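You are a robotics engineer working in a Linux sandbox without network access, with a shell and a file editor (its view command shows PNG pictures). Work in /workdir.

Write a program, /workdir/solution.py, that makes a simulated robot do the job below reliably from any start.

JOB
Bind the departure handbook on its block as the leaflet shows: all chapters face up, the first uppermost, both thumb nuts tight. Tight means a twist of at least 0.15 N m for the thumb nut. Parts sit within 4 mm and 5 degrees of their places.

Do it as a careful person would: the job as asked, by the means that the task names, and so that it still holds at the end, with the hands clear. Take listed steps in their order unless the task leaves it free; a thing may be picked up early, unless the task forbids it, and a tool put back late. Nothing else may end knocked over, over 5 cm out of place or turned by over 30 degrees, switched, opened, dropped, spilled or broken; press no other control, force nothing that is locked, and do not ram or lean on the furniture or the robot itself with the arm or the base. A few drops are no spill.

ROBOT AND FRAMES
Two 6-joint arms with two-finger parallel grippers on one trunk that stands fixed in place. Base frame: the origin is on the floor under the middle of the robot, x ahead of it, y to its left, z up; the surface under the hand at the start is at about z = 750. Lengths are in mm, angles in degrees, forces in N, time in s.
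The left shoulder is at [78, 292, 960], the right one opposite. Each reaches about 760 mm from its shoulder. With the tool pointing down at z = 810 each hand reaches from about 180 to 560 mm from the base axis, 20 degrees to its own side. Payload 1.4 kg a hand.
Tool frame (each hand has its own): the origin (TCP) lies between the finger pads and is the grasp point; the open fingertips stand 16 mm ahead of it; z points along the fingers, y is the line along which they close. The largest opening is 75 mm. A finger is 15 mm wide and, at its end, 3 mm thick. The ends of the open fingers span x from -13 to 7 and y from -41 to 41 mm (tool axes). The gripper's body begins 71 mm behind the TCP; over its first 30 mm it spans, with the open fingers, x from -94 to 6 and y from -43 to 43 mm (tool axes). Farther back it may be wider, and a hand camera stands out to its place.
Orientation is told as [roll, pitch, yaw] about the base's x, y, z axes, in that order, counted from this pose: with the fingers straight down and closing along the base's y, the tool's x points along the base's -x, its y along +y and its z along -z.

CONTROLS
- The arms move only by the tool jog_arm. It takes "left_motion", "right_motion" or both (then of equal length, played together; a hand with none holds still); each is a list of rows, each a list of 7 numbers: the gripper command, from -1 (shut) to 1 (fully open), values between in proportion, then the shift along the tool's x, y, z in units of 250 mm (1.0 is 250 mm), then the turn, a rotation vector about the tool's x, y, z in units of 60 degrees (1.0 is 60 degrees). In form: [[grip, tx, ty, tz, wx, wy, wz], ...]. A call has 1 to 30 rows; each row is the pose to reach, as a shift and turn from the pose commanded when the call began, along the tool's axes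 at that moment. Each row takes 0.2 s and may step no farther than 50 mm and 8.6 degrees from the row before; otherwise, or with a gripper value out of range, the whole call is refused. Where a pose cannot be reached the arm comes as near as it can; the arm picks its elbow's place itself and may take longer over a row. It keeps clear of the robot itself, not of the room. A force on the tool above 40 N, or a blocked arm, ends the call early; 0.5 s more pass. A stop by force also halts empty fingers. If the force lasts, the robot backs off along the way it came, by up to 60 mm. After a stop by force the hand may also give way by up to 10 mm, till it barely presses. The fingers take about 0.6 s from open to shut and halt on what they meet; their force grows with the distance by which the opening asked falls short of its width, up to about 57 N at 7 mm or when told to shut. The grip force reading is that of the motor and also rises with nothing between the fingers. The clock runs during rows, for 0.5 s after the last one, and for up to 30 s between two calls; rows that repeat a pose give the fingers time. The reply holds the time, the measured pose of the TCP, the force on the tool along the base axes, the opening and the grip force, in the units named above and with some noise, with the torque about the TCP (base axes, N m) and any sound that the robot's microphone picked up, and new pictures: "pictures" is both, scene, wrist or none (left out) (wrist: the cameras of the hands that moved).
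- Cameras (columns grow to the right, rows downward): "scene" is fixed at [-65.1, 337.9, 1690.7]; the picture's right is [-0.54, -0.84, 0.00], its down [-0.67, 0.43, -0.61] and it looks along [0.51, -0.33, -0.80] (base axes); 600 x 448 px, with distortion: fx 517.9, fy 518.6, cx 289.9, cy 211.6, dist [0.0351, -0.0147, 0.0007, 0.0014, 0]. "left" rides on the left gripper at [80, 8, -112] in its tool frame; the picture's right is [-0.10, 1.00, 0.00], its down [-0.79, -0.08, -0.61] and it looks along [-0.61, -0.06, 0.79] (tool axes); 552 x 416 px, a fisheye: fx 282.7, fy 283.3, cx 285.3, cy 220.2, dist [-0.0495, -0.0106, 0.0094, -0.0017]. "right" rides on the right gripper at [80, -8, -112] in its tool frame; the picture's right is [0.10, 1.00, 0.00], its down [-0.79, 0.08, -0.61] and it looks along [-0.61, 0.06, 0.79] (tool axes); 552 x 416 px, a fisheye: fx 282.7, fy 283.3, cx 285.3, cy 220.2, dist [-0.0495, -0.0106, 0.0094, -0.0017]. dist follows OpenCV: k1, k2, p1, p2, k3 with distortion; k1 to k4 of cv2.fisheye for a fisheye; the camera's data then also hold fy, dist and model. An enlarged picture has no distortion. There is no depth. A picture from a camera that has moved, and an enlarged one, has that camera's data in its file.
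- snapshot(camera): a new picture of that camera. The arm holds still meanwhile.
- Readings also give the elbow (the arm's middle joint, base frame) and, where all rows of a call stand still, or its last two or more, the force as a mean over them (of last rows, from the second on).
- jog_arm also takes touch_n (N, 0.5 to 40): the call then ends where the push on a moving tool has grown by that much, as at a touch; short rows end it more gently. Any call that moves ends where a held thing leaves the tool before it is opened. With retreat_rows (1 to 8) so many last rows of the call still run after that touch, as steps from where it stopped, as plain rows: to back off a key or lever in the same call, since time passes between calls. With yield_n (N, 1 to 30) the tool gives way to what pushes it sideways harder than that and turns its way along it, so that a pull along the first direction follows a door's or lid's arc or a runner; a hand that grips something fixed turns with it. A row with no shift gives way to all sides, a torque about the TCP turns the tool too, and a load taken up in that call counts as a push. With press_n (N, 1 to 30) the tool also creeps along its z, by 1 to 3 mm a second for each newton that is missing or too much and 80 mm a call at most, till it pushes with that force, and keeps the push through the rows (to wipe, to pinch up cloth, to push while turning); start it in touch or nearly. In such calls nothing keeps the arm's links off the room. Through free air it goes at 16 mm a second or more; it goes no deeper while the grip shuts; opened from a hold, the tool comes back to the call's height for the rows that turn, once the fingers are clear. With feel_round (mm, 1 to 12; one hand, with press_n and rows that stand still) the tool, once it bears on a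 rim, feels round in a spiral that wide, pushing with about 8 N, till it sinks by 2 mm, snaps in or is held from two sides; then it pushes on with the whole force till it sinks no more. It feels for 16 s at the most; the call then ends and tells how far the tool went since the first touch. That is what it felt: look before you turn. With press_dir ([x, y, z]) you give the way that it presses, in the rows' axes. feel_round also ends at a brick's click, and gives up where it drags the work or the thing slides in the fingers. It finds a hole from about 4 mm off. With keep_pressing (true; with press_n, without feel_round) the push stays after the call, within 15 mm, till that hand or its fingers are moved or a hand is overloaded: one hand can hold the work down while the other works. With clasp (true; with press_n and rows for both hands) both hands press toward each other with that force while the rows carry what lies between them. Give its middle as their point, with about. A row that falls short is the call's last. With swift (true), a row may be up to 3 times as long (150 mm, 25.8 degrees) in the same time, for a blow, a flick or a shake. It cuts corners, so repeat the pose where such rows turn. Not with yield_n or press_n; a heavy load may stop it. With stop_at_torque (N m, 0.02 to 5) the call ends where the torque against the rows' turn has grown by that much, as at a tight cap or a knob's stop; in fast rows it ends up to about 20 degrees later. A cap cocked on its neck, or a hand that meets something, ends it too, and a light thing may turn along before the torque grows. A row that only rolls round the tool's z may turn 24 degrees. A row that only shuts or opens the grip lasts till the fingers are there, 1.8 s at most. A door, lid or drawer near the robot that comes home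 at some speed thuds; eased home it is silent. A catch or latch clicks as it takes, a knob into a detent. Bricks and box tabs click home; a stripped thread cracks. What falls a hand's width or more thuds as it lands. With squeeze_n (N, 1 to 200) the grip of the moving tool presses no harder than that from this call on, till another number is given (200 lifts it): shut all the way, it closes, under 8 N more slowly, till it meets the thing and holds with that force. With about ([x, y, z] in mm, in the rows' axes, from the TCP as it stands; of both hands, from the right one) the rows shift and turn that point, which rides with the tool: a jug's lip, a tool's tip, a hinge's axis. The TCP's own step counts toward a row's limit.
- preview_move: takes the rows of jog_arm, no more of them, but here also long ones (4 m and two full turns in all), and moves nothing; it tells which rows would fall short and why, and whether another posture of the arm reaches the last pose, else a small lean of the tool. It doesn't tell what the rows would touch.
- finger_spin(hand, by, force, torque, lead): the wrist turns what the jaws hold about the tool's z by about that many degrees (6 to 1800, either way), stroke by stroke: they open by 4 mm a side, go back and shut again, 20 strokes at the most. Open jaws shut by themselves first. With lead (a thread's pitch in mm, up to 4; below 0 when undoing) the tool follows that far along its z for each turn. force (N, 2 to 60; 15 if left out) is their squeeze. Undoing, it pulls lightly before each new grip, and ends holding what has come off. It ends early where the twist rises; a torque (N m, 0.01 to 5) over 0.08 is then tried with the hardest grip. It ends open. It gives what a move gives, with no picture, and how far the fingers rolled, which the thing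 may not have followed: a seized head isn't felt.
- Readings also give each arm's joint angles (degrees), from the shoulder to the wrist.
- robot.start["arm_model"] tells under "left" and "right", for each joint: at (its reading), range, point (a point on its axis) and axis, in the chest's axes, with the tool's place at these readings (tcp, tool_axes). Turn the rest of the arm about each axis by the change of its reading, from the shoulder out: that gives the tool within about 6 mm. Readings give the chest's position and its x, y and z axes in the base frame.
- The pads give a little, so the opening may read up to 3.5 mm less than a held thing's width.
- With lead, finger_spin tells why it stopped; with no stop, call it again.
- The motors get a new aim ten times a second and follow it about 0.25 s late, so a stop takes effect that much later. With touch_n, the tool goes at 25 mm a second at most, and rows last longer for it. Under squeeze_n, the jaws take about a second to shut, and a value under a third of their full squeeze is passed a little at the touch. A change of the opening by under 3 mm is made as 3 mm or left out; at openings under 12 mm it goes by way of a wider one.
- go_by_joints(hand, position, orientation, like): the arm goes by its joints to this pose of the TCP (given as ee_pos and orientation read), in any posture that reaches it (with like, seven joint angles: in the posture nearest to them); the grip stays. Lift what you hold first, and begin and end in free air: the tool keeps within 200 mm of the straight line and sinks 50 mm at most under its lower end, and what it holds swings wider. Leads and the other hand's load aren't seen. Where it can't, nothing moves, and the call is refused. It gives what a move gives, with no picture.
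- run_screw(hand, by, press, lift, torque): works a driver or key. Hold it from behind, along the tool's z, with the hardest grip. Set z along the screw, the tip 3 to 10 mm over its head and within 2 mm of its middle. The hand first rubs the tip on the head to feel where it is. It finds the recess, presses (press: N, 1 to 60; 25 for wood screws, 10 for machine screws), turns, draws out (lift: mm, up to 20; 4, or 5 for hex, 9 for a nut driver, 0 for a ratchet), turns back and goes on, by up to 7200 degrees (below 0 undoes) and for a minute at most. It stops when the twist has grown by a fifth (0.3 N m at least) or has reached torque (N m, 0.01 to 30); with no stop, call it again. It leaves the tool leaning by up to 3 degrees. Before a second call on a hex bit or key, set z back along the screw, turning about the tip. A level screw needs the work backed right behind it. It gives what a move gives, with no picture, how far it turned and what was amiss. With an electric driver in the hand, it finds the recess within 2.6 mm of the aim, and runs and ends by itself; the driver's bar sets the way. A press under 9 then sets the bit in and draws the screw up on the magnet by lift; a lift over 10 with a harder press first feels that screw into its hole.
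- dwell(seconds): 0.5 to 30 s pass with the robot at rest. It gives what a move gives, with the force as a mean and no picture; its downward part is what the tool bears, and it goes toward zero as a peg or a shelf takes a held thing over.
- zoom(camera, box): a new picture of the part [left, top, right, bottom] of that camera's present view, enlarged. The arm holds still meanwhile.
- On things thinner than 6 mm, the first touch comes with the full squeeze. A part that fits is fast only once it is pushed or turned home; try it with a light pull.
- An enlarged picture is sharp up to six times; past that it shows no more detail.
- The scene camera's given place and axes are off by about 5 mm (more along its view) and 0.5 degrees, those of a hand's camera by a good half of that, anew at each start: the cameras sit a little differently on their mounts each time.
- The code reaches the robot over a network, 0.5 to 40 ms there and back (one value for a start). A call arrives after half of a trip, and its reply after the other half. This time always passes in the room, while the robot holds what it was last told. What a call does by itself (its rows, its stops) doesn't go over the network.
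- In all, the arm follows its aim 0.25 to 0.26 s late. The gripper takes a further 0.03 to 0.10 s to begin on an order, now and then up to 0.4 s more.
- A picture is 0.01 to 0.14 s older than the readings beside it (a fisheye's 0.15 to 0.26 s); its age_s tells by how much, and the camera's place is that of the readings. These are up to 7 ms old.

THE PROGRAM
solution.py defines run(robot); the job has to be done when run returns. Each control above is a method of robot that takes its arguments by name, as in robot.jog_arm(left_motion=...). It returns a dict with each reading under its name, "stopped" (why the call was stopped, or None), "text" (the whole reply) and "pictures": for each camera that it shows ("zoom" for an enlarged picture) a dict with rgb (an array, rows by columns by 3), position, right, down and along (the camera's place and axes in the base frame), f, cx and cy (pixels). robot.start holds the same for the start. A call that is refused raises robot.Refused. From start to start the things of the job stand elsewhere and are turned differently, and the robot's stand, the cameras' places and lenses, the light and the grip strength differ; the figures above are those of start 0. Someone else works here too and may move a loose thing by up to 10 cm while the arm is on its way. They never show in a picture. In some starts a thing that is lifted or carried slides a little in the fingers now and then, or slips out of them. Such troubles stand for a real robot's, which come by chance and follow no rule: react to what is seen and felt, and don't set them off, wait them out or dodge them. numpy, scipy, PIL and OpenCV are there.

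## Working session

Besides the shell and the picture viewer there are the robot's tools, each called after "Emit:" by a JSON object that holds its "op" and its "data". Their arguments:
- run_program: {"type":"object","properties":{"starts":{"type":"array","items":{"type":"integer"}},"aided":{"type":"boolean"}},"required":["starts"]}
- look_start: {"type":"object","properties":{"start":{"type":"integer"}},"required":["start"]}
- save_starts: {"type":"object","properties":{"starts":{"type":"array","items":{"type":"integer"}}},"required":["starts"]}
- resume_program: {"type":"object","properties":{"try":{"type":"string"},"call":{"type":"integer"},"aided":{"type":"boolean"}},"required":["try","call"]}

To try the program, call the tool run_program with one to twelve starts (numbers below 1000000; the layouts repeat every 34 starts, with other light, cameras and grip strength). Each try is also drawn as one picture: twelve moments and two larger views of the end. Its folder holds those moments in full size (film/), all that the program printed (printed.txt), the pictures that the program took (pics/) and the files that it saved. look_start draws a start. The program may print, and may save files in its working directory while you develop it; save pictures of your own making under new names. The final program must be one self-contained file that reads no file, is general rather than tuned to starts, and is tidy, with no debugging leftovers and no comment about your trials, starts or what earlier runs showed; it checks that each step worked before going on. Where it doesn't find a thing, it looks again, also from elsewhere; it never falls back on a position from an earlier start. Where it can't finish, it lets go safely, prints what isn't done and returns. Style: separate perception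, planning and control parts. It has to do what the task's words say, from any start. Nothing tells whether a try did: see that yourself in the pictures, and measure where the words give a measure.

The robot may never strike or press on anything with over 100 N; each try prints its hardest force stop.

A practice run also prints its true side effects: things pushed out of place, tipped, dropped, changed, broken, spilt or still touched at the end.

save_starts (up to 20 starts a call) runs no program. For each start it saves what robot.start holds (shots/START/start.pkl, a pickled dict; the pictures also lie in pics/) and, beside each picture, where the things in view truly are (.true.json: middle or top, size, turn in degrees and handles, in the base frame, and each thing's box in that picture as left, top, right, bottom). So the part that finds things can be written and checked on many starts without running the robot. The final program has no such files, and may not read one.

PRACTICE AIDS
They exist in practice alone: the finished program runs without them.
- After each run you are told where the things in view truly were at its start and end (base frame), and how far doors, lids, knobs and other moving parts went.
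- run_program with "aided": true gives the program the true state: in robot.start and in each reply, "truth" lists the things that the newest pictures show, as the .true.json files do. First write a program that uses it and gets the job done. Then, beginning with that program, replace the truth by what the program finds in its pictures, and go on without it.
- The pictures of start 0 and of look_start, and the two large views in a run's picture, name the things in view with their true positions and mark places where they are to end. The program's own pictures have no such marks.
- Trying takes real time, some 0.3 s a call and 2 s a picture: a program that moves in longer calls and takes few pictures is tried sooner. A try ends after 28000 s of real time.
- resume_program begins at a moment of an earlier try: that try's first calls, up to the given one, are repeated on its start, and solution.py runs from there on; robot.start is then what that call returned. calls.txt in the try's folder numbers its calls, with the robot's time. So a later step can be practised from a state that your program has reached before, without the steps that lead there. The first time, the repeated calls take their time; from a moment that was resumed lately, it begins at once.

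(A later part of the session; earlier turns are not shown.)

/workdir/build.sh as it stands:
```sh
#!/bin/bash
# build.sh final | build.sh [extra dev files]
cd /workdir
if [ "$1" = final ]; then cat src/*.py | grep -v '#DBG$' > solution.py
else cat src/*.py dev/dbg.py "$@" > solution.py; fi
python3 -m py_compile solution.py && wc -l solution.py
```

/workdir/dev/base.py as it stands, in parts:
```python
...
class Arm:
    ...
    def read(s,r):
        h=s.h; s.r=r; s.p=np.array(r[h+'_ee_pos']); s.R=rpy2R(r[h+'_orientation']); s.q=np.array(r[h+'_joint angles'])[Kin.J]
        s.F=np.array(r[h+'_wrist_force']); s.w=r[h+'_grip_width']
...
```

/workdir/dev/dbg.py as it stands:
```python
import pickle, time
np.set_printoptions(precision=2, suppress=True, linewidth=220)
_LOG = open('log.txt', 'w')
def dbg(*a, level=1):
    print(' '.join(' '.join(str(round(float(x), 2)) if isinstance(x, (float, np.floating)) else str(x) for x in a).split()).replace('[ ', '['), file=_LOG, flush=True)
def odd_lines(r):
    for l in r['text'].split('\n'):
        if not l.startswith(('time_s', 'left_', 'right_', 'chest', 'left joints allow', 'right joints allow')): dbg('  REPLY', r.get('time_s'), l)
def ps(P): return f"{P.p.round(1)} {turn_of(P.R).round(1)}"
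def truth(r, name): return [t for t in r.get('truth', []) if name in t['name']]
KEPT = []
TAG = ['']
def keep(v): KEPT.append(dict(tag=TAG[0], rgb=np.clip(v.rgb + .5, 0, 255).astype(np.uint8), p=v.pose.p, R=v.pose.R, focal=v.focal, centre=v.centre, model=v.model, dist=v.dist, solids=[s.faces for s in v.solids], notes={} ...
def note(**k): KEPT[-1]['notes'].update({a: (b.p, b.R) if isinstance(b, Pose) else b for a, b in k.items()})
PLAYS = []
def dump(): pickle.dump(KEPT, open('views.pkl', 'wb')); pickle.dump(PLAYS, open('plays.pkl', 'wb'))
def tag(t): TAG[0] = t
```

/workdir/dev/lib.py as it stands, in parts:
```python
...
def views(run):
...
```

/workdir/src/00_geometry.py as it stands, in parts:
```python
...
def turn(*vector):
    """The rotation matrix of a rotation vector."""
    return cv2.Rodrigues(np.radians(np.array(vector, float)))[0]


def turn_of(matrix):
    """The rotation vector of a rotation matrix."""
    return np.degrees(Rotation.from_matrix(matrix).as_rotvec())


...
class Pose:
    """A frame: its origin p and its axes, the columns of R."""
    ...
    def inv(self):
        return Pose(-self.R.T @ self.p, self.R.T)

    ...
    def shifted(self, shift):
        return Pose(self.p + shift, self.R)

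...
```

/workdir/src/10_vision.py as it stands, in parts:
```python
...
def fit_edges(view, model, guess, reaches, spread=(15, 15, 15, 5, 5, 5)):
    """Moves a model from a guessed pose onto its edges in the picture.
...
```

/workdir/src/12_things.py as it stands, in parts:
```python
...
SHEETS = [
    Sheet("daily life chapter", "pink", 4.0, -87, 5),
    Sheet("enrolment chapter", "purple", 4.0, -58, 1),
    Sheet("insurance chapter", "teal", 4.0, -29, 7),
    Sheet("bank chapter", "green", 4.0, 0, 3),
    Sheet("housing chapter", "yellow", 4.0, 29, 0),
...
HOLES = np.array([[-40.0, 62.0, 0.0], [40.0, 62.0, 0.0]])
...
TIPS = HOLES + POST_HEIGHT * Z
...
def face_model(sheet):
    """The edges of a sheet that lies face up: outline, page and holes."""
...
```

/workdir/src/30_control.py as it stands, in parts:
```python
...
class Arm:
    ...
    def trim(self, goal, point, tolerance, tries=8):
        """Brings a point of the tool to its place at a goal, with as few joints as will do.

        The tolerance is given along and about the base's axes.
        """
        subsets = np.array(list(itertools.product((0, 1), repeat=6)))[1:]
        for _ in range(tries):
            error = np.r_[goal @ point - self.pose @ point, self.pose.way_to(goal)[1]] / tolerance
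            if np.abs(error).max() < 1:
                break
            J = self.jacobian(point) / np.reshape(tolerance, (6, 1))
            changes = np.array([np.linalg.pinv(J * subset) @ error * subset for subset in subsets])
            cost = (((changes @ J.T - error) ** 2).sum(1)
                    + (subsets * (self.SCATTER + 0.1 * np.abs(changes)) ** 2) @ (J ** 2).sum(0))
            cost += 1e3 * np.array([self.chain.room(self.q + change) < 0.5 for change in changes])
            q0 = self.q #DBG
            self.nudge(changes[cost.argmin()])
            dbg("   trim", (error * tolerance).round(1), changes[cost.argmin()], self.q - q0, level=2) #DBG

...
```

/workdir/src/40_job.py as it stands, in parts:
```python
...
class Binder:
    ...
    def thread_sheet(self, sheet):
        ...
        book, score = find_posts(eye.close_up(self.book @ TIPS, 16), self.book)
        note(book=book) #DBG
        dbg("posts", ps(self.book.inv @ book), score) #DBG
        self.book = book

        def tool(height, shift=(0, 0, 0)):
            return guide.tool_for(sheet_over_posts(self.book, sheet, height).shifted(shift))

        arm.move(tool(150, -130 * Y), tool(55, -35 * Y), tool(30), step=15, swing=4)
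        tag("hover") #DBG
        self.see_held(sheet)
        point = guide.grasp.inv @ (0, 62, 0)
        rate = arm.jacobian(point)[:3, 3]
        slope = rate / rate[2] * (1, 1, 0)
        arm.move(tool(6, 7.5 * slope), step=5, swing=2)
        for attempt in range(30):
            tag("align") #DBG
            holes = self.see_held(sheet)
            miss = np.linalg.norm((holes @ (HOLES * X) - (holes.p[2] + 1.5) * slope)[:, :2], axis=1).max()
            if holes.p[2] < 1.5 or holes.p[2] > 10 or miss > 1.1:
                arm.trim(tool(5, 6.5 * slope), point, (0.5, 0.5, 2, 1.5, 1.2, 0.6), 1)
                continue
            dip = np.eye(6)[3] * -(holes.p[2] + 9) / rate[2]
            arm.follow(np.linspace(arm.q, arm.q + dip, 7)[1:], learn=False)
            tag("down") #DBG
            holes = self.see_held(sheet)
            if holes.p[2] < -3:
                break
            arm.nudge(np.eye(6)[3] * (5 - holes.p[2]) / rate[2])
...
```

```bash
cd /workdir; for s in 4 2; do sed -n '7,40p' runs/010_start$s/log.txt | cut -c1-170 | head -$((s==4?16:30)); done
```

```text
grasp (72.0, (40, 0, 36, 8))
sorter [486.5 -250.1 908.4] [0. 0. 15.1] 0.79 [-0.74 2.35 0.02]
sorter [484.1 -250.5 909.7] [-0.2 0.2 15.5] 0.74
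shut 3.5 [-1.5 0.7 -0.3]
posts [-0.4 -0.2 0. ] [0. 0. -0.1] 1.28
hover 38.8 [6.9 -7.1 15.1] [-9.8 2.6 -3.9] 0.99 bias [0.3 6.4 14. ] [1.7 -2.7 4.4]
align 40.8 [0.3 3.5 6. ] [-8.3 -0.1 0. ] 1.0 bias [0.4 3.7 13. ] [1.9 -2.8 4.3]
trim [0.2 -2.8 -1. 0.3 0.1 -0. ] [0. -0. 0.87 -1.04 0.56 0. ] [0.02 -0.05 0.83 -0.88 0.5 0.05]
align 42.4 [-1.5 0.9 2.9] [-8.4 0.1 -0.1] 1.0 bias [1.5 3.5 14.9] [2. -3.1 4. ]
trim [2.2 -0.4 2.1 0.4 -0.1 0.2] [0. 0. -0. -0.4 0.4 0. ] [0.07 0.01 -0.05 -0.17 0.35 0.06]
align 44.5 [0.5 0.7 5.2] [-8.2 -0.3 -0.5] 1.0 bias [1.1 4.1 13.8] [2. -2.8 4.1]
align 44.5 [0.5 0.7 5.2] [-8.1 -0.2 -0.5] 1.0 bias [1. 4.1 14. ] [1.9 -2.9 4.1]
align 44.5 [0.6 0.7 5.3] [-8.1 -0.2 -0.5] 1.0 bias [1. 4.2 14. ] [1.9 -2.9 4.1]
align 44.5 [0.6 0.7 5.6] [-7.9 -0.3 -0.5] 1.0 bias [1. 4.2 14. ] [1.7 -2.8 4.1]
align 44.5 [0.7 0.7 5.8] [-7.9 -0.4 -0.6] 1.0 bias [0.9 4.2 13.8] [1.7 -2.7 4.1]
align 44.5 [0.7 0.8 6. ] [-8. -0.4 -0.5] 1.0 bias [0.9 4.1 13.5] [1.8 -2.7 4.1]
grasp (34.14330922945375, (55, 0, 16, 4))
sorter [375.8 -197.8 901.2] [0. 0. 0.6] 0.81 [-0.29 -1.74 -0. ]
sorter [376.3 -198.8 898.4] [-0.6 -0. 0.8] 0.72
shut 3.3 [1.5 0.7 0.1]
posts [0. -0.3 0. ] [-0. 0. -0.1] 1.3
hover 40.0 [-5.8 -2.5 48.8] [-5.9 -1.3 -3.2] 1.0 bias [13.6 3.8 -2.9] [-1.1 0.8 3.2]
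align 43.2 [-3.7 3.8 14.5] [-7.3 0. 0.1] 1.0 bias [15.5 2.4 -2.9] [-1.2 0.6 3.2]
trim [4. -3.4 -9.5 -0.7 -0.1 -0.1] [0. -0. -0. 1.09 1.01 -1.25] [0.05 -0.07 0.05 1.48 0.78 -1.29]
align 44.9 [-2.3 1.5 2.9] [-9.4 0.2 -0.2] 1.0 bias [15.6 1.9 -2.8] [-1.3 0.5 3. ]
trim [2.5 -1. 2.1 1.4 -0.1 0.2] [0. 0. 0. -0.32 0.52 0. ] [0.05 -0.01 0.03 -0.41 0.48 0.13]
align 47.1 [-0.3 0.8 4.5] [-9.4 0. -0.6] 1.0 bias [15.4 2.1 -2.6] [-1. 0.5 3. ]
trim [0.5 -0.4 0.5 1.4 0.1 0.7] [0. 0. 0. 0. 0. -0.] [-0.02 -0.02 0.01 0.01 -0.15 0.28]
align 49.3 [-0. 0.9 5.5] [-9.3 0.3 -0.7] 1.0 bias [15.1 2.3 -3.1] [-0.8 0.4 3.2]
trim [0.3 -0.4 -0.5 1.3 -0.2 0.8] [0. 0. 0. 0. 0. -0.31] [-0.02 -0.01 -0.01 0.01 -0.07 -0.41]
align 51.0 [-0. 0.7 4.6] [-9.4 0. -0.7] 1.0 bias [15. 2.4 -2.5] [-1.1 0.5 3.2]
trim [0.3 -0.2 0.4 1.4 0.1 0.7] [0. 0. 0. 0. 0. 0.03] [0.01 0.01 -0.01 -0.01 0.03 -0.2 ]
align 53.2 [0. 0.6 3.8] [-9.5 -0.3 -0.7] 1.0 bias [15. 2.5 -2.1] [-1.1 0.7 3.1]
trim [0.2 -0.1 1.2 1.5 0.4 0.7] [0. 0. 0. 0. 0. 0.35] [0. -0.01 -0. 0.02 0.04 0.51]
align 54.8 [-0. 0.8 5. ] [-9.3 0.1 -0.7] 1.0 bias [15.2 2.4 -2.5] [-0.9 0.6 3.1]
trim [0.3 -0.3 -0. 1.3 -0. 0.7] [0. 0. 0. 0. 0. -0.12] [0.06 0.01 -0. -0. 0.07 -0.09]
align 57.0 [-0. 0.8 5. ] [-9.4 0.2 -0.7] 1.0 bias [14.9 2.6 -2.8] [-0.9 0.4 3.1]
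trim [0.3 -0.3 -0. 1.4 -0.1 0.8] [0. 0. 0. 0. 0. -0.12] [-0.04 -0. 0.01 -0.01 -0.14 -0.02]
align 59.3 [-0. 0.8 4.9] [-9.4 0.2 -0.7] 1.0 bias [14.9 2.6 -2.8] [-0.9 0.4 3.2]
trim [0.3 -0.3 0. 1.4 -0.1 0.8] [0. 0. 0. 0. 0. -0.11] [0.02 -0. 0. 0.01 0.12 0.01]
align 61.5 [-0. 0.8 5. ] [-9.3 0.2 -0.7] 1.0 bias [15. 2.5 -2.7] [-1. 0.5 3.1]
trim [0.3 -0.3 -0. 1.3 -0.1 0.8] [0. 0. 0. 0. 0. -0.13] [-0.07 0.01 0.03 -0.04 -0.14 -0.32]
align 63.7 [0. 0.7 4.2] [-9.4 -0.1 -0.7] 1.0 bias [15.2 2.3 -2.4] [-1.1 0.5 3.2]
trim [0.2 -0.2 0.8 1.4 0.2 0.7] [0. 0. 0. 0. 0. 0.17] [-0.04 -0.01 -0. 0.01 -0.06 0.19]
align 65.9 [-0. 0.7 4.6] [-9.4 0. -0.7] 1.0 bias [15.4 2.1 -2.6] [-1. 0.5 3.2]
trim [0.3 -0.3 0.3 1.4 0. 0.7] [0. 0. 0. 0. 0. 0.01] [0.04 0.01 0. -0.01 0.06 -0.19]
```

```bash
cd /workdir && cat > dev/t7.py <<'E'
exec(open('dev/lib.py').read())
V=[v for v in views('010_start4') if v.tag=='align'][2:]
def H(v,S): h=(v.n['book'].inv@S@Pose([0,62,-2])).shifted(-TIPS.mean(0));return np.r_[h.p,turn_of(h.R)]
A=np.array([H(v,v.n['S']) for v in V]);print(A.mean(0),A.std(0));print(A[:,2].round(1))
rng=np.random.default_rng(0)
for re in((12,7,4,3),(12,7,4,3,3,3)):
    t=time.time();B=np.array([H(v,fit_edges(v,face_model(SHEETS[0]),V[0].n['S']@Pose(rng.normal(0,2,3),turn(*rng.normal(0,1,3))),re,(10,10,10,4,4,3))[0]) for v in V]);print(B.mean(0),B.std(0),(time.time()-t)/len(V))
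E
python3 dev/t7.py
```

```text
[ 0.67  0.76  6.12 -7.99 -0.43 -0.56] [0.05 0.03 0.35 0.07 0.06 0.01]
[5.2 5.2 5.3 5.6 5.8 6.  6.1 6.3 6.2 6.4 6.3 6.3 6.3 6.3 6.3 6.3 6.3 6.3 6.3 6.2 6.3 6.3 6.3 6.3 6.2 6.3 6.3 6.3]
[ 0.67  0.76  6.13 -7.98 -0.42 -0.55] [0.05 0.03 0.35 0.08 0.06 0.01] 0.021816398416246687
[ 0.67  0.76  6.12 -7.98 -0.43 -0.55] [0.05 0.03 0.34 0.08 0.07 0.01] 0.03938478231430054
```

```bash
cd /workdir && python3 - <<'E'
s=open('src/30_control.py').read()
s=s.replace("+ (subsets * (self.SCATTER + 0.1 * np.abs(changes)) ** 2) @ (J ** 2).sum(0))","+ 0.25 * (subsets * (self.SCATTER + 0.1 * np.abs(changes)) ** 2) @ (J ** 2).sum(0))")
open('src/30_control.py','w').write(s)
s=open('src/40_job.py').read()
s=s.replace("miss > 1.1:","miss > 1.35:").replace("(0.5, 0.5, 2, 1.5, 1.2, 0.6), 1)","(0.5, 0.5, 2, 2, 1.2, 0.5), 1)").replace("tool(55, -35 * Y), tool(30)","tool(60, -45 * Y), tool(35, -20 * Y)").replace("range(30)","range(20)")
open('src/40_job.py','w').write(s)
E
./build.sh
```

```text
1088 solution.py
```

Emit:
{"op": "run_program", "data": {"starts": [2,15]}}

```text
start 2: the program ran to its end; ended at 52 s after 47 calls; force stops 0; side effects: book chapter is still touched; picture: runs/011_start2/film.png
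truly, at the start (base frame, mm): daily life chapter middle [374.0, -243.0, 835.0], turned 132.0 degrees; enrolment chapter middle [374.0, -123.0, 835.0], turned 121.0 degrees; insurance chapter middle [374.0, -303.0, 835.0], turned 106.0 degrees; bank chapter middle [374.0, -183.0, 835.0], turned 90.0 degrees; housing chapter middle [374.0, -93.0, 835.0], turned 73.0 degrees; flight chapter middle [374.0, -273.0, 835.0], turned 59.0 degrees; visa chapter middle [374.0, -153.0, 835.0], turned 48.0 degrees; front cover middle [374.0, -213.0, 830.0], turned 90.0 degrees; clamping strip middle [444.0, 408.0, 772.0], turned -100.0 degrees; thumb nut middle [308.0, 403.0, 757.0], turned -158.0 degrees; thumb nut middle [442.0, 341.0, 757.0], turned -45.0 degrees; back cover middle [408.0, 219.0, 835.0], turned -90.0 degrees; binding block middle [408.0, 220.0, 782.0], turned -90.0 degrees; chapter sorter middle [374.0, -199.0, 778.0], turned -90.0 degrees; fastener board middle [448.0, 432.0, 760.0], turned -100.0 degrees
truly, at the end (base frame, mm): daily life chapter middle [407.0, 216.0, 878.0], turned -91.0 degrees; enrolment chapter middle [374.0, -123.0, 835.0], turned 94.0 degrees; insurance chapter middle [374.0, -303.0, 835.0], turned 92.0 degrees; bank chapter middle [374.0, -183.0, 835.0], turned 89.0 degrees; housing chapter middle [374.0, -93.0, 835.0], turned 87.0 degrees; flight chapter middle [374.0, -273.0, 835.0], turned 89.0 degrees; visa chapter middle [374.0, -153.0, 835.0], turned 82.0 degrees; front cover middle [374.0, -213.0, 830.0], turned 89.0 degrees; clamping strip middle [444.0, 408.0, 772.0], turned -100.0 degrees; thumb nut middle [308.0, 403.0, 757.0], turned -158.0 degrees; thumb nut middle [442.0, 341.0, 757.0], turned -45.0 degrees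; back cover middle [408.0, 219.0, 835.0], turned -90.0 degrees; binding block middle [408.0, 220.0, 782.0], turned -90.0 degrees; fastener board middle [448.0, 432.0, 760.0], turned -100.0 degrees; leaflet middle [745.0, 217.0, 883.0], turned -80.0 degrees; chapter sorter middle [374.0, -199.0, 778.0], turned -90.0 degrees
Not done: the daily life chapter does not go onto the posts

start 15: the program ran to its end; ended at 54 s after 48 calls; force stops 0; side effects: book chapter is still touched; picture: runs/011_start15/film.png
truly, at the start (base frame, mm): daily life chapter middle [406.0, -395.0, 835.0], turned 119.0 degrees; enrolment chapter middle [432.0, -278.0, 835.0], turned 108.0 degrees; insurance chapter middle [393.0, -454.0, 835.0], turned 94.0 degrees; bank chapter middle [419.0, -337.0, 835.0], turned 77.0 degrees; housing chapter middle [439.0, -249.0, 835.0], turned 61.0 degrees; flight chapter middle [399.0, -425.0, 835.0], turned 47.0 degrees; visa chapter middle [426.0, -308.0, 835.0], turned 36.0 degrees; front cover middle [413.0, -366.0, 830.0], turned 77.0 degrees; clamping strip middle [416.0, 261.0, 772.0], turned -102.0 degrees; thumb nut middle [434.0, 191.0, 757.0], turned -62.0 degrees; thumb nut middle [504.0, 284.0, 765.0], turned -170.0 degrees; fastener board middle [421.0, 286.0, 760.0], turned -102.0 degrees; back cover middle [408.0, 69.0, 835.0], turned -90.0 degrees; binding block middle [408.0, 70.0, 782.0], turned -90.0 degrees; chapter sorter middle [416.0, -352.0, 778.0], turned -103.0 degrees
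truly, at the end (base frame, mm): daily life chapter middle [409.0, 65.0, 879.0], turned -90.0 degrees; enrolment chapter middle [432.0, -278.0, 835.0], turned 81.0 degrees; insurance chapter middle [393.0, -454.0, 835.0], turned 79.0 degrees; bank chapter middle [419.0, -337.0, 835.0], turned 77.0 degrees; housing chapter middle [439.0, -249.0, 835.0], turned 74.0 degrees; flight chapter middle [399.0, -425.0, 835.0], turned 72.0 degrees; visa chapter middle [426.0, -308.0, 835.0], turned 69.0 degrees; front cover middle [413.0, -366.0, 830.0], turned 77.0 degrees; clamping strip middle [416.0, 261.0, 772.0], turned -102.0 degrees; thumb nut middle [434.0, 191.0, 757.0], turned -62.0 degrees; thumb nut middle [504.0, 284.0, 765.0], turned -170.0 degrees; back cover middle [408.0, 69.0, 835.0], turned -90.0 degrees; binding block middle [408.0, 70.0, 782.0], turned -90.0 degrees; fastener board middle [421.0, 286.0, 760.0], turned -102.0 degrees; leaflet middle [708.0, 80.0, 883.0], turned -94.0 degrees; chapter sorter middle [416.0, -352.0, 778.0], turned -103.0 degrees
Not done: the daily life chapter does not go onto the posts
```

```bash
cd /workdir; for s in 2 15; do sed -n '12,24p' runs/011_start$s/log.txt | cut -c1-170; done
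```

```text
hover 40.9 [-6. -24.5 51.1] [-6.6 -1.1 -3. ] 0.99 bias [14.6 4.9 -3.8] [-0.6 0.7 3.2]
align 44.5 [-3.3 4.5 14.4] [-6.9 -0.3 0.1] 1.0 bias [14.8 3.9 -2.8] [-1.3 0.5 3.1]
trim [3.6 -4.1 -9.4 -1.1 0.3 -0.1] [-0.43 -0. 0.13 1.04 0. -0.82] [-0.07 -0.08 0.61 1.03 0.08 -0.72]
align 46.7 [-5.1 1.7 2.7] [-8.2 -0.1 0.2] 1.0 bias [15.4 2.9 -2.1] [-1.8 0.8 2.9]
trim [5.4 -1.3 2.3 0.2 0.1 -0.2] [-0.44 0. -0.33 0. 0. 0. ] [-0.3 0.08 -0.48 -0.02 -0.07 0.07]
align 48.9 [-0.7 1.2 5.1] [-8.4 -0.1 -0.1] 1.0 bias [15.3 3.4 -2.5] [-1.2 0.6 3. ]
trim [1. -0.6 -0.1 0.4 0.1 0.1] [0. -0. -0. 0. 0.23 -0.15] [0.2 -0.02 0.05 -0.01 0.39 0.05]
align 51.1 [-0.1 0.9 5. ] [-8.6 0.1 -0.3] 1.0 bias [14.2 4. -2.7] [-1.1 0.4 3. ]
align 51.1 [-0.1 0.9 5.1] [-8.5 0.1 -0.3] 1.0 bias [14.2 3.9 -2.8] [-1.1 0.4 3. ]
align 51.1 [-0.1 0.9 5. ] [-8.6 0.2 -0.3] 1.0 bias [14.2 4. -2.8] [-1.1 0.4 3. ]
align 51.1 [-0.1 0.9 5. ] [-8.7 0.2 -0.3] 1.0 bias [14.2 3.9 -2.9] [-1. 0.4 3. ]
align 51.1 [-0.1 0.9 5. ] [-8.6 0.2 -0.3] 1.0 bias [14.2 3.9 -2.8] [-1. 0.4 3. ]
align 51.1 [-0.1 0.9 4.9] [-8.7 0.2 -0.3] 1.0 bias [14.2 3.9 -2.9] [-1. 0.4 3. ]
hover 38.0 [2.6 -17.8 39.6] [-7.1 0.5 -1.9] 0.99 bias [4.4 -2.5 0.7] [-0.7 -0.7 2. ]
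align 41.0 [4. 2.6 5.5] [-9. 0.5 -0.9] 0.99 bias [3.6 -5.2 -0.6] [0.4 -1.2 2.8]
trim [-2.6 -2.1 -0.6 1. -0.4 1. ] [-0.45 -0. 0. 0. -1.21 -0.59] [-0.41 0.01 -0.02 0.01 -1.1 -0.24]
align 42.5 [-0.5 3.2 5.6] [-9.1 0.2 -0. ] 1.0 bias [5.2 -7.7 -0.7] [0.5 -1.1 2.6]
trim [1.8 -2.6 -0.6 1.1 -0.1 0. ] [-0.45 -0. 0. 0. -0.33 -0.27] [-0.4 -0.05 0.06 0.04 -0.38 -0.17]
align 44.7 [0.8 0.8 5.6] [-9.1 0.1 -0.1] 0.99 bias [4.9 -7.5 -0.6] [0.4 -1.1 2.6]
trim [0.5 -0.2 -0.6 1.1 -0.1 0.1] [0. 0. -0. 0. 0.1 -0.21] [0.08 0.02 -0.01 -0.03 0.22 -0.36]
align 46.9 [0.4 0.7 4.9] [-9.2 -0.3 0.1] 1.0 bias [5.4 -7.3 -0.6] [0.4 -1.1 2.4]
trim [1. -0.2 0.1 1.2 0.3 -0.1] [0. 0. 0. 0. 0.19 0.17] [-0. 0.01 -0.02 0. 0.01 -0.1 ]
align 49.1 [0.8 0.6 4.3] [-9.5 -0.4 -0. ] 1.0 bias [5.3 -7.2 -0.6] [0.6 -1.1 2.5]
trim [0.6 -0. 0.7 1.4 0.4 0. ] [0. -0. -0. 0. 0.12 0.4 ] [0.05 0.02 0.01 -0.06 0.33 0.26]
align 51.2 [2.2 0.5 4.7] [-9.2 -0.2 -0.3] 1.0 bias [5.1 -6.9 -0.4] [0.4 -1.1 2.5]
trim [-0.8 0.1 0.3 1.2 0.2 0.3] [0. -0. 0. 0. -0.17 0.15] [-0.01 -0.1 0. 0.16 -0.44 0.21]
```

```bash
cd /workdir && python3 - <<'E'
s=open('src/40_job.py').read()
s=s.replace("            miss = np.linalg.norm((holes @ (HOLES * X) - (holes.p[2] + 1.5) * slope)[:, :2], axis=1).max()","            landing = holes @ (HOLES * X) - HOLES * X - (holes.p[2] + 1.5) * slope\n            miss = np.linalg.norm(landing[:, :2], axis=1).max()\n            dbg('   miss', landing[:, :2].ravel().round(1)) #DBG").replace("miss > 1.35","miss > 1.25")
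open('src/40_job.py','w').write(s)
E
./build.sh
```

```text
1090 solution.py
```

Emit:
{"op": "run_program", "data": {"starts": [2,15]}}

```text
start 2: the program crashed; ended at 349 s after 226 calls; force stops 0; side effects: none; picture: runs/012_start2/film.png
truly, at the start (base frame, mm): daily life chapter middle [374.0, -243.0, 835.0], turned 132.0 degrees; enrolment chapter middle [374.0, -123.0, 835.0], turned 121.0 degrees; insurance chapter middle [374.0, -303.0, 835.0], turned 106.0 degrees; bank chapter middle [374.0, -183.0, 835.0], turned 90.0 degrees; housing chapter middle [374.0, -93.0, 835.0], turned 73.0 degrees; flight chapter middle [374.0, -273.0, 835.0], turned 59.0 degrees; visa chapter middle [374.0, -153.0, 835.0], turned 48.0 degrees; front cover middle [374.0, -213.0, 830.0], turned 90.0 degrees; clamping strip middle [444.0, 408.0, 772.0], turned -100.0 degrees; thumb nut middle [308.0, 403.0, 757.0], turned -158.0 degrees; thumb nut middle [442.0, 341.0, 757.0], turned -45.0 degrees; back cover middle [408.0, 219.0, 835.0], turned -90.0 degrees; binding block middle [408.0, 220.0, 782.0], turned -90.0 degrees; chapter sorter middle [374.0, -199.0, 778.0], turned -90.0 degrees; fastener board middle [448.0, 432.0, 760.0], turned -100.0 degrees
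truly, at the end (base frame, mm): daily life chapter middle [405.0, 214.0, 815.0], turned -91.0 degrees; enrolment chapter middle [405.0, 214.0, 819.0], turned -91.0 degrees; insurance chapter middle [405.0, 214.0, 823.0], turned -91.0 degrees; bank chapter middle [405.0, 214.0, 827.0], turned -91.0 degrees; housing chapter middle [405.0, 213.0, 831.0], turned -91.0 degrees; flight chapter middle [405.0, 214.0, 835.0], turned -91.0 degrees; visa chapter middle [405.0, 214.0, 839.0], turned -91.0 degrees; front cover middle [373.0, -214.0, 830.0], turned -90.0 degrees; clamping strip middle [444.0, 408.0, 772.0], turned -100.0 degrees; thumb nut middle [308.0, 403.0, 757.0], turned -158.0 degrees; thumb nut middle [442.0, 341.0, 757.0], turned -45.0 degrees; back cover middle [408.0, 219.0, 835.0], turned -90.0 degrees; binding block middle [408.0, 220.0, 782.0], turned -90.0 degrees; fastener board middle [448.0, 432.0, 760.0], turned -100.0 degrees; leaflet middle [745.0, 217.0, 883.0], turned -80.0 degrees; chapter sorter middle [373.0, -199.0, 778.0], turned -90.0 degrees
Traceback (most recent call last):
  File "solution.py", line 1070, in run
    Binder(robot).bind()
    ~~~~~~~~~~~~~~~~~~^^
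  File "solution.py", line 1064, in bind
    self.take_sheet(sheet)
    ~~~~~~~~~~~~~~~^^^^^^^
  File "solution.py", line 971, in take_sheet
    grasp = self.guide.grasp = plan_sheet_grasp(arm, sheet, self.book, self.stack, self.sorter, others)
                               ~~~~~~~~~~~~~~~~^^^^^^^^^^^^^^^^^^^^^^^^^^^^^^^^^^^^^^^^^^^^^^^^^^^^^^^^
  File "solution.py", line 671, in plan_sheet_grasp
    (slant, along, round(gap), round(room)) #DBG
                   ~~~~~^^^^^
OverflowError: cannot convert float infinity to integer

start 15: the program crashed; ended at 338 s after 220 calls; force stops 0; side effects: none; picture: runs/012_start15/film.png
truly, at the start (base frame, mm): daily life chapter middle [406.0, -395.0, 835.0], turned 119.0 degrees; enrolment chapter middle [432.0, -278.0, 835.0], turned 108.0 degrees; insurance chapter middle [393.0, -454.0, 835.0], turned 94.0 degrees; bank chapter middle [419.0, -337.0, 835.0], turned 77.0 degrees; housing chapter middle [439.0, -249.0, 835.0], turned 61.0 degrees; flight chapter middle [399.0, -425.0, 835.0], turned 47.0 degrees; visa chapter middle [426.0, -308.0, 835.0], turned 36.0 degrees; front cover middle [413.0, -366.0, 830.0], turned 77.0 degrees; clamping strip middle [416.0, 261.0, 772.0], turned -102.0 degrees; thumb nut middle [434.0, 191.0, 757.0], turned -62.0 degrees; thumb nut middle [504.0, 284.0, 765.0], turned -170.0 degrees; fastener board middle [421.0, 286.0, 760.0], turned -102.0 degrees; back cover middle [408.0, 69.0, 835.0], turned -90.0 degrees; binding block middle [408.0, 70.0, 782.0], turned -90.0 degrees; chapter sorter middle [416.0, -352.0, 778.0], turned -103.0 degrees
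truly, at the end (base frame, mm): daily life chapter middle [406.0, 64.0, 815.0], turned -91.0 degrees; enrolment chapter middle [406.0, 64.0, 819.0], turned -91.0 degrees; insurance chapter middle [406.0, 64.0, 823.0], turned -91.0 degrees; bank chapter middle [406.0, 64.0, 827.0], turned -91.0 degrees; housing chapter middle [406.0, 64.0, 831.0], turned -91.0 degrees; flight chapter middle [406.0, 63.0, 835.0], turned -91.0 degrees; visa chapter middle [405.0, 63.0, 839.0], turned -91.0 degrees; front cover middle [409.0, -369.0, 830.0], turned -101.0 degrees; clamping strip middle [416.0, 261.0, 772.0], turned -102.0 degrees; thumb nut middle [434.0, 191.0, 757.0], turned -62.0 degrees; thumb nut middle [504.0, 284.0, 765.0], turned -170.0 degrees; back cover middle [408.0, 69.0, 835.0], turned -90.0 degrees; binding block middle [408.0, 70.0, 782.0], turned -90.0 degrees; fastener board middle [421.0, 286.0, 760.0], turned -102.0 degrees; leaflet middle [708.0, 80.0, 883.0], turned -94.0 degrees; chapter sorter middle [412.0, -355.0, 778.0], turned -101.0 degrees
Traceback (most recent call last):
  File "solution.py", line 1070, in run
    Binder(robot).bind()
    ~~~~~~~~~~~~~~~~~~^^
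  File "solution.py", line 1064, in bind
    self.take_sheet(sheet)
    ~~~~~~~~~~~~~~~^^^^^^^
  File "solution.py", line 971, in take_sheet
    grasp = self.guide.grasp = plan_sheet_grasp(arm, sheet, self.book, self.stack, self.sorter, others)
                               ~~~~~~~~~~~~~~~~^^^^^^^^^^^^^^^^^^^^^^^^^^^^^^^^^^^^^^^^^^^^^^^^^^^^^^^^
  File "solution.py", line 671, in plan_sheet_grasp
    (slant, along, round(gap), round(room)) #DBG
                   ~~~~~^^^^^
OverflowError: cannot convert float infinity to integer
```

```bash
cd /workdir; grep -E '^(down|lies|posts|grasp)' runs/012_start2/log.txt | sed 's/ bias.*//' | paste -sd' ' | sed 's/grasp/\n/g'; grep -c ^align runs/012_start*/log.txt;  grep -E '^(down|sorter|shut|grasp)' runs/012_start15/log.txt | sed 's/ bias.*//'| paste -sd' ' | sed 's/grasp/\n/g'; grep REPLY runs/012*/log.txt | head -5
```

```text
 (34.340284029969105, (55, 0, 16, 4)) posts [-0.1 -0.5 -0. ] [0. -0. -0.1] 1.29 down 57.3 [-1.3 -0.4 -6.7] [-9.8 0.7 0.3] 0.95 lies [-3. -1.3 -1.4] [-0.5 0.1 -1.4] 0.92 
 (38.863997643070775, (55, 10, 14, 5)) posts [-0.3 -0.8 0. ] [-0. 0. 0.3] 1.05 down 101.8 [-0. -1.1 -7.2] [-10. 1.3 0.2] 0.99 lies [-2.7 -0.6 -1.8] [-0.1 0.5 -1.6] 0.93 
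 (46.56584009999673, (55, 10, 18, 6)) posts [-0.3 -0.1 0. ] [0. 0. 0.] 1.08 down 144.6 [0.7 0.4 -3.7] [-9.6 0.5 0. ] 0.98 lies [-2.5 -0.5 -1.7] [0. 0.5 -1.6] 0.95 
 (46.50992988003461, (55, 10, 14, 7)) posts [-0.1 0.1 0. ] [0. -0. -0.1] 1.15 down 193.0 [0.2 0.1 -2.4] [-9.2 1.2 0.6] 0.95 down 196.8 [0.2 0.1 -2.5] [-9.2 1.1 0.6] 0.96 down 200.6 [0.2 0.1 -2.5] [-9.2 1.1 0.6] 0.96 down 204.4 [0.2 0.1 -2.5] [-9.2 1.2 0.6] 0.96 down 208.3 [0.2 0.2 -2.5] [-9.2 1.2 0.6] 0.95 down 212.1 [0.2 0.1 -2.6] [-9.2 1.2 0.6] 0.96 down 215.9 [0.2 0. -3.5] [-9.4 1.4 0.5] 0.94 lies [-2.2 -0.5 -2.4] [-0.4 0.8 -1.6] 0.96 
 (70.5, (45, 0, 35, 9)) posts [0.1 0.3 0. ] [0. 0. 0.] 1.15 down 253.3 [0.3 -1.2 -6.2] [-9.9 1.3 -0. ] 0.98 lies [-2.2 -0.9 -2. ] [0.5 -0.4 -1.3] 0.98 
 (70.57862827020331, (40, 0, 29, 12)) posts [-0.1 0.3 0. ] [0. 0. 0.] 1.01 down 292.2 [0.4 -1.1 -6.5] [-10.5 1.3 0. ] 0.98 lies [-2.4 -1.1 -1.8] [0.5 -0.1 -1.4] 0.94 
 (72.0, (40, 0, 79, 12)) posts [0.2 -0.2 0. ] [-0. 0. 0.1] 1.02 down 336.8 [-0.8 0.1 -3. ] [-9.7 0.6 -0.1] 0.91 down 340.6 [-0.9 0.1 -3. ] [-9.6 0.5 -0. ] 0.89 lies [-2.1 -0.2 -1.9] [-0.2 0.3 -1.6] 0.89
runs/012_start15/log.txt:23
runs/012_start2/log.txt:27
sorter [420.7 -350.7 903.2] [-0. -0. -11.7] 0.76 
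 (1.9681943333131109, (30, 10, -7, 2)) sorter [418.3 -350.2 904.2] [0. 0. -11.3] 0.79 [-0.95 -0.18 0.01] sorter [416.6 -351.2 903.7] [-0.2 -0.1 -11. ] 0.77 shut 3.5 [1.5 -0.1 -0.2] down 42.5 [-1. -1.2 -6.2] [-9.9 3.7 0.1] 0.95 
 (3.722011414131984, (30, 10, -9, 3)) sorter [416.9 -354.5 903.4] [-0. -0. -10.3] 0.79 [-1.12 -1.34 -0. ] sorter [416.9 -355.1 903.1] [0. -0.6 -10.2] 0.78 shut 3.5 [0.5 0.1 -0.2] down 84.2 [-0.8 -1.5 -7.1] [-9.7 3.5 0.2] 0.94 
 (10.394100493785704, (30, 10, -6, 4)) sorter [412.1 -352.4 904.3] [0. 0. -9.8] 0.77 [0.05 -0.25 -0.01] sorter [411. -356. 905.9] [0.2 0. -9.7] 0.75 shut 3.5 [-1.9 1.7 -0.2] down 123.7 [-1. -0.8 -6.5] [-9.5 3.2 -0. ] 0.92 
 (11.247630559524328, (30, 10, -9, 4)) sorter [415.4 -353.9 903.4] [-0. -0. -9.7] 0.77 [-0.77 -0.66 -0. ] sorter [413.5 -355.9 903.2] [0.1 -0.1 -9.8] 0.78 shut 3.5 [1.3 0.5 0.2] down 166.6 [-0.9 -1.3 -7.4] [-9.7 3.1 -0.1] 0.94 
 (55.242385770761, (30, 10, 48, 5)) sorter [417.7 -355.2 903.4] [-0. -0. -9.8] 0.74 [-1.16 -1.36 -0.01] sorter [415.5 -356.2 903.3] [0.2 -0.5 -9.7] 0.8 shut 3.5 [1. -1.1 -0.3] down 215.5 [-1.1 -0.5 -5.8] [-10. 2.8 0.4] 0.98 
 (59.92644237431735, (30, 10, 51, 6)) sorter [414.4 -354.7 905. ] [0. 0. -9.6] 0.84 [-0.45 -0.51 -0.01] sorter [412.1 -354.7 904.6] [0. -0.4 -9.3] 0.86 shut 3.5 [0.2 0. -0.9] down 259.8 [-1.3 0.2 -1.6] [-9.1 1.5 0.2] 0.96 down 263.5 [-1.3 0.2 -1.5] [-9.1 1.6 0.3] 0.97 down 267.3 [-1.2 0.2 -1.7] [-9.1 1.6 0.2] 0.96 down 271.0 [-1.2 0.2 -1.8] [-9.1 1.5 0.2] 0.97 down 274.8 [-1.1 0.2 -1.9] [-9.2 1.6 0.2] 0.95 down 278.6 [-1. 0.1 -1.9] [-9.1 1.6 0.2] 0.95 down 282.3 [2.7 6. -2.2] [-9. 1.2 -1.5] 0.97 down 289.9 [-1. -1.4 -8.3] [-9.7 2.7 -0.4] 0.91 
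 (64.16020747561055, (30, 10, 92, 7)) sorter [415.8 -354.5 901.5] [-0. -0. -9.7] 0.8 [-0.74 -0.63 -0.01] sorter [413.7 -356.4 903.3] [0.4 -0.2 -9.8] 0.96 shut 3.5 [-1.2 -0.2 -0.5] down 330.3 [-0.7 -1.5 -8.8] [-9.9 3.8 0.1] 0.87
runs/012_start15/log.txt:REPLY 49.8 the right wrist leant on something, up to 8 N
runs/012_start15/log.txt:REPLY 52.1 the right wrist leant on something, up to 6 N
runs/012_start15/log.txt:REPLY 91.0 the right wrist leant on something, up to 6 N
runs/012_start15/log.txt:REPLY 93.4 the right wrist leant on something, up to 6 N
runs/012_start15/log.txt:REPLY 130.4 the right wrist leant on something, up to 6 N
```

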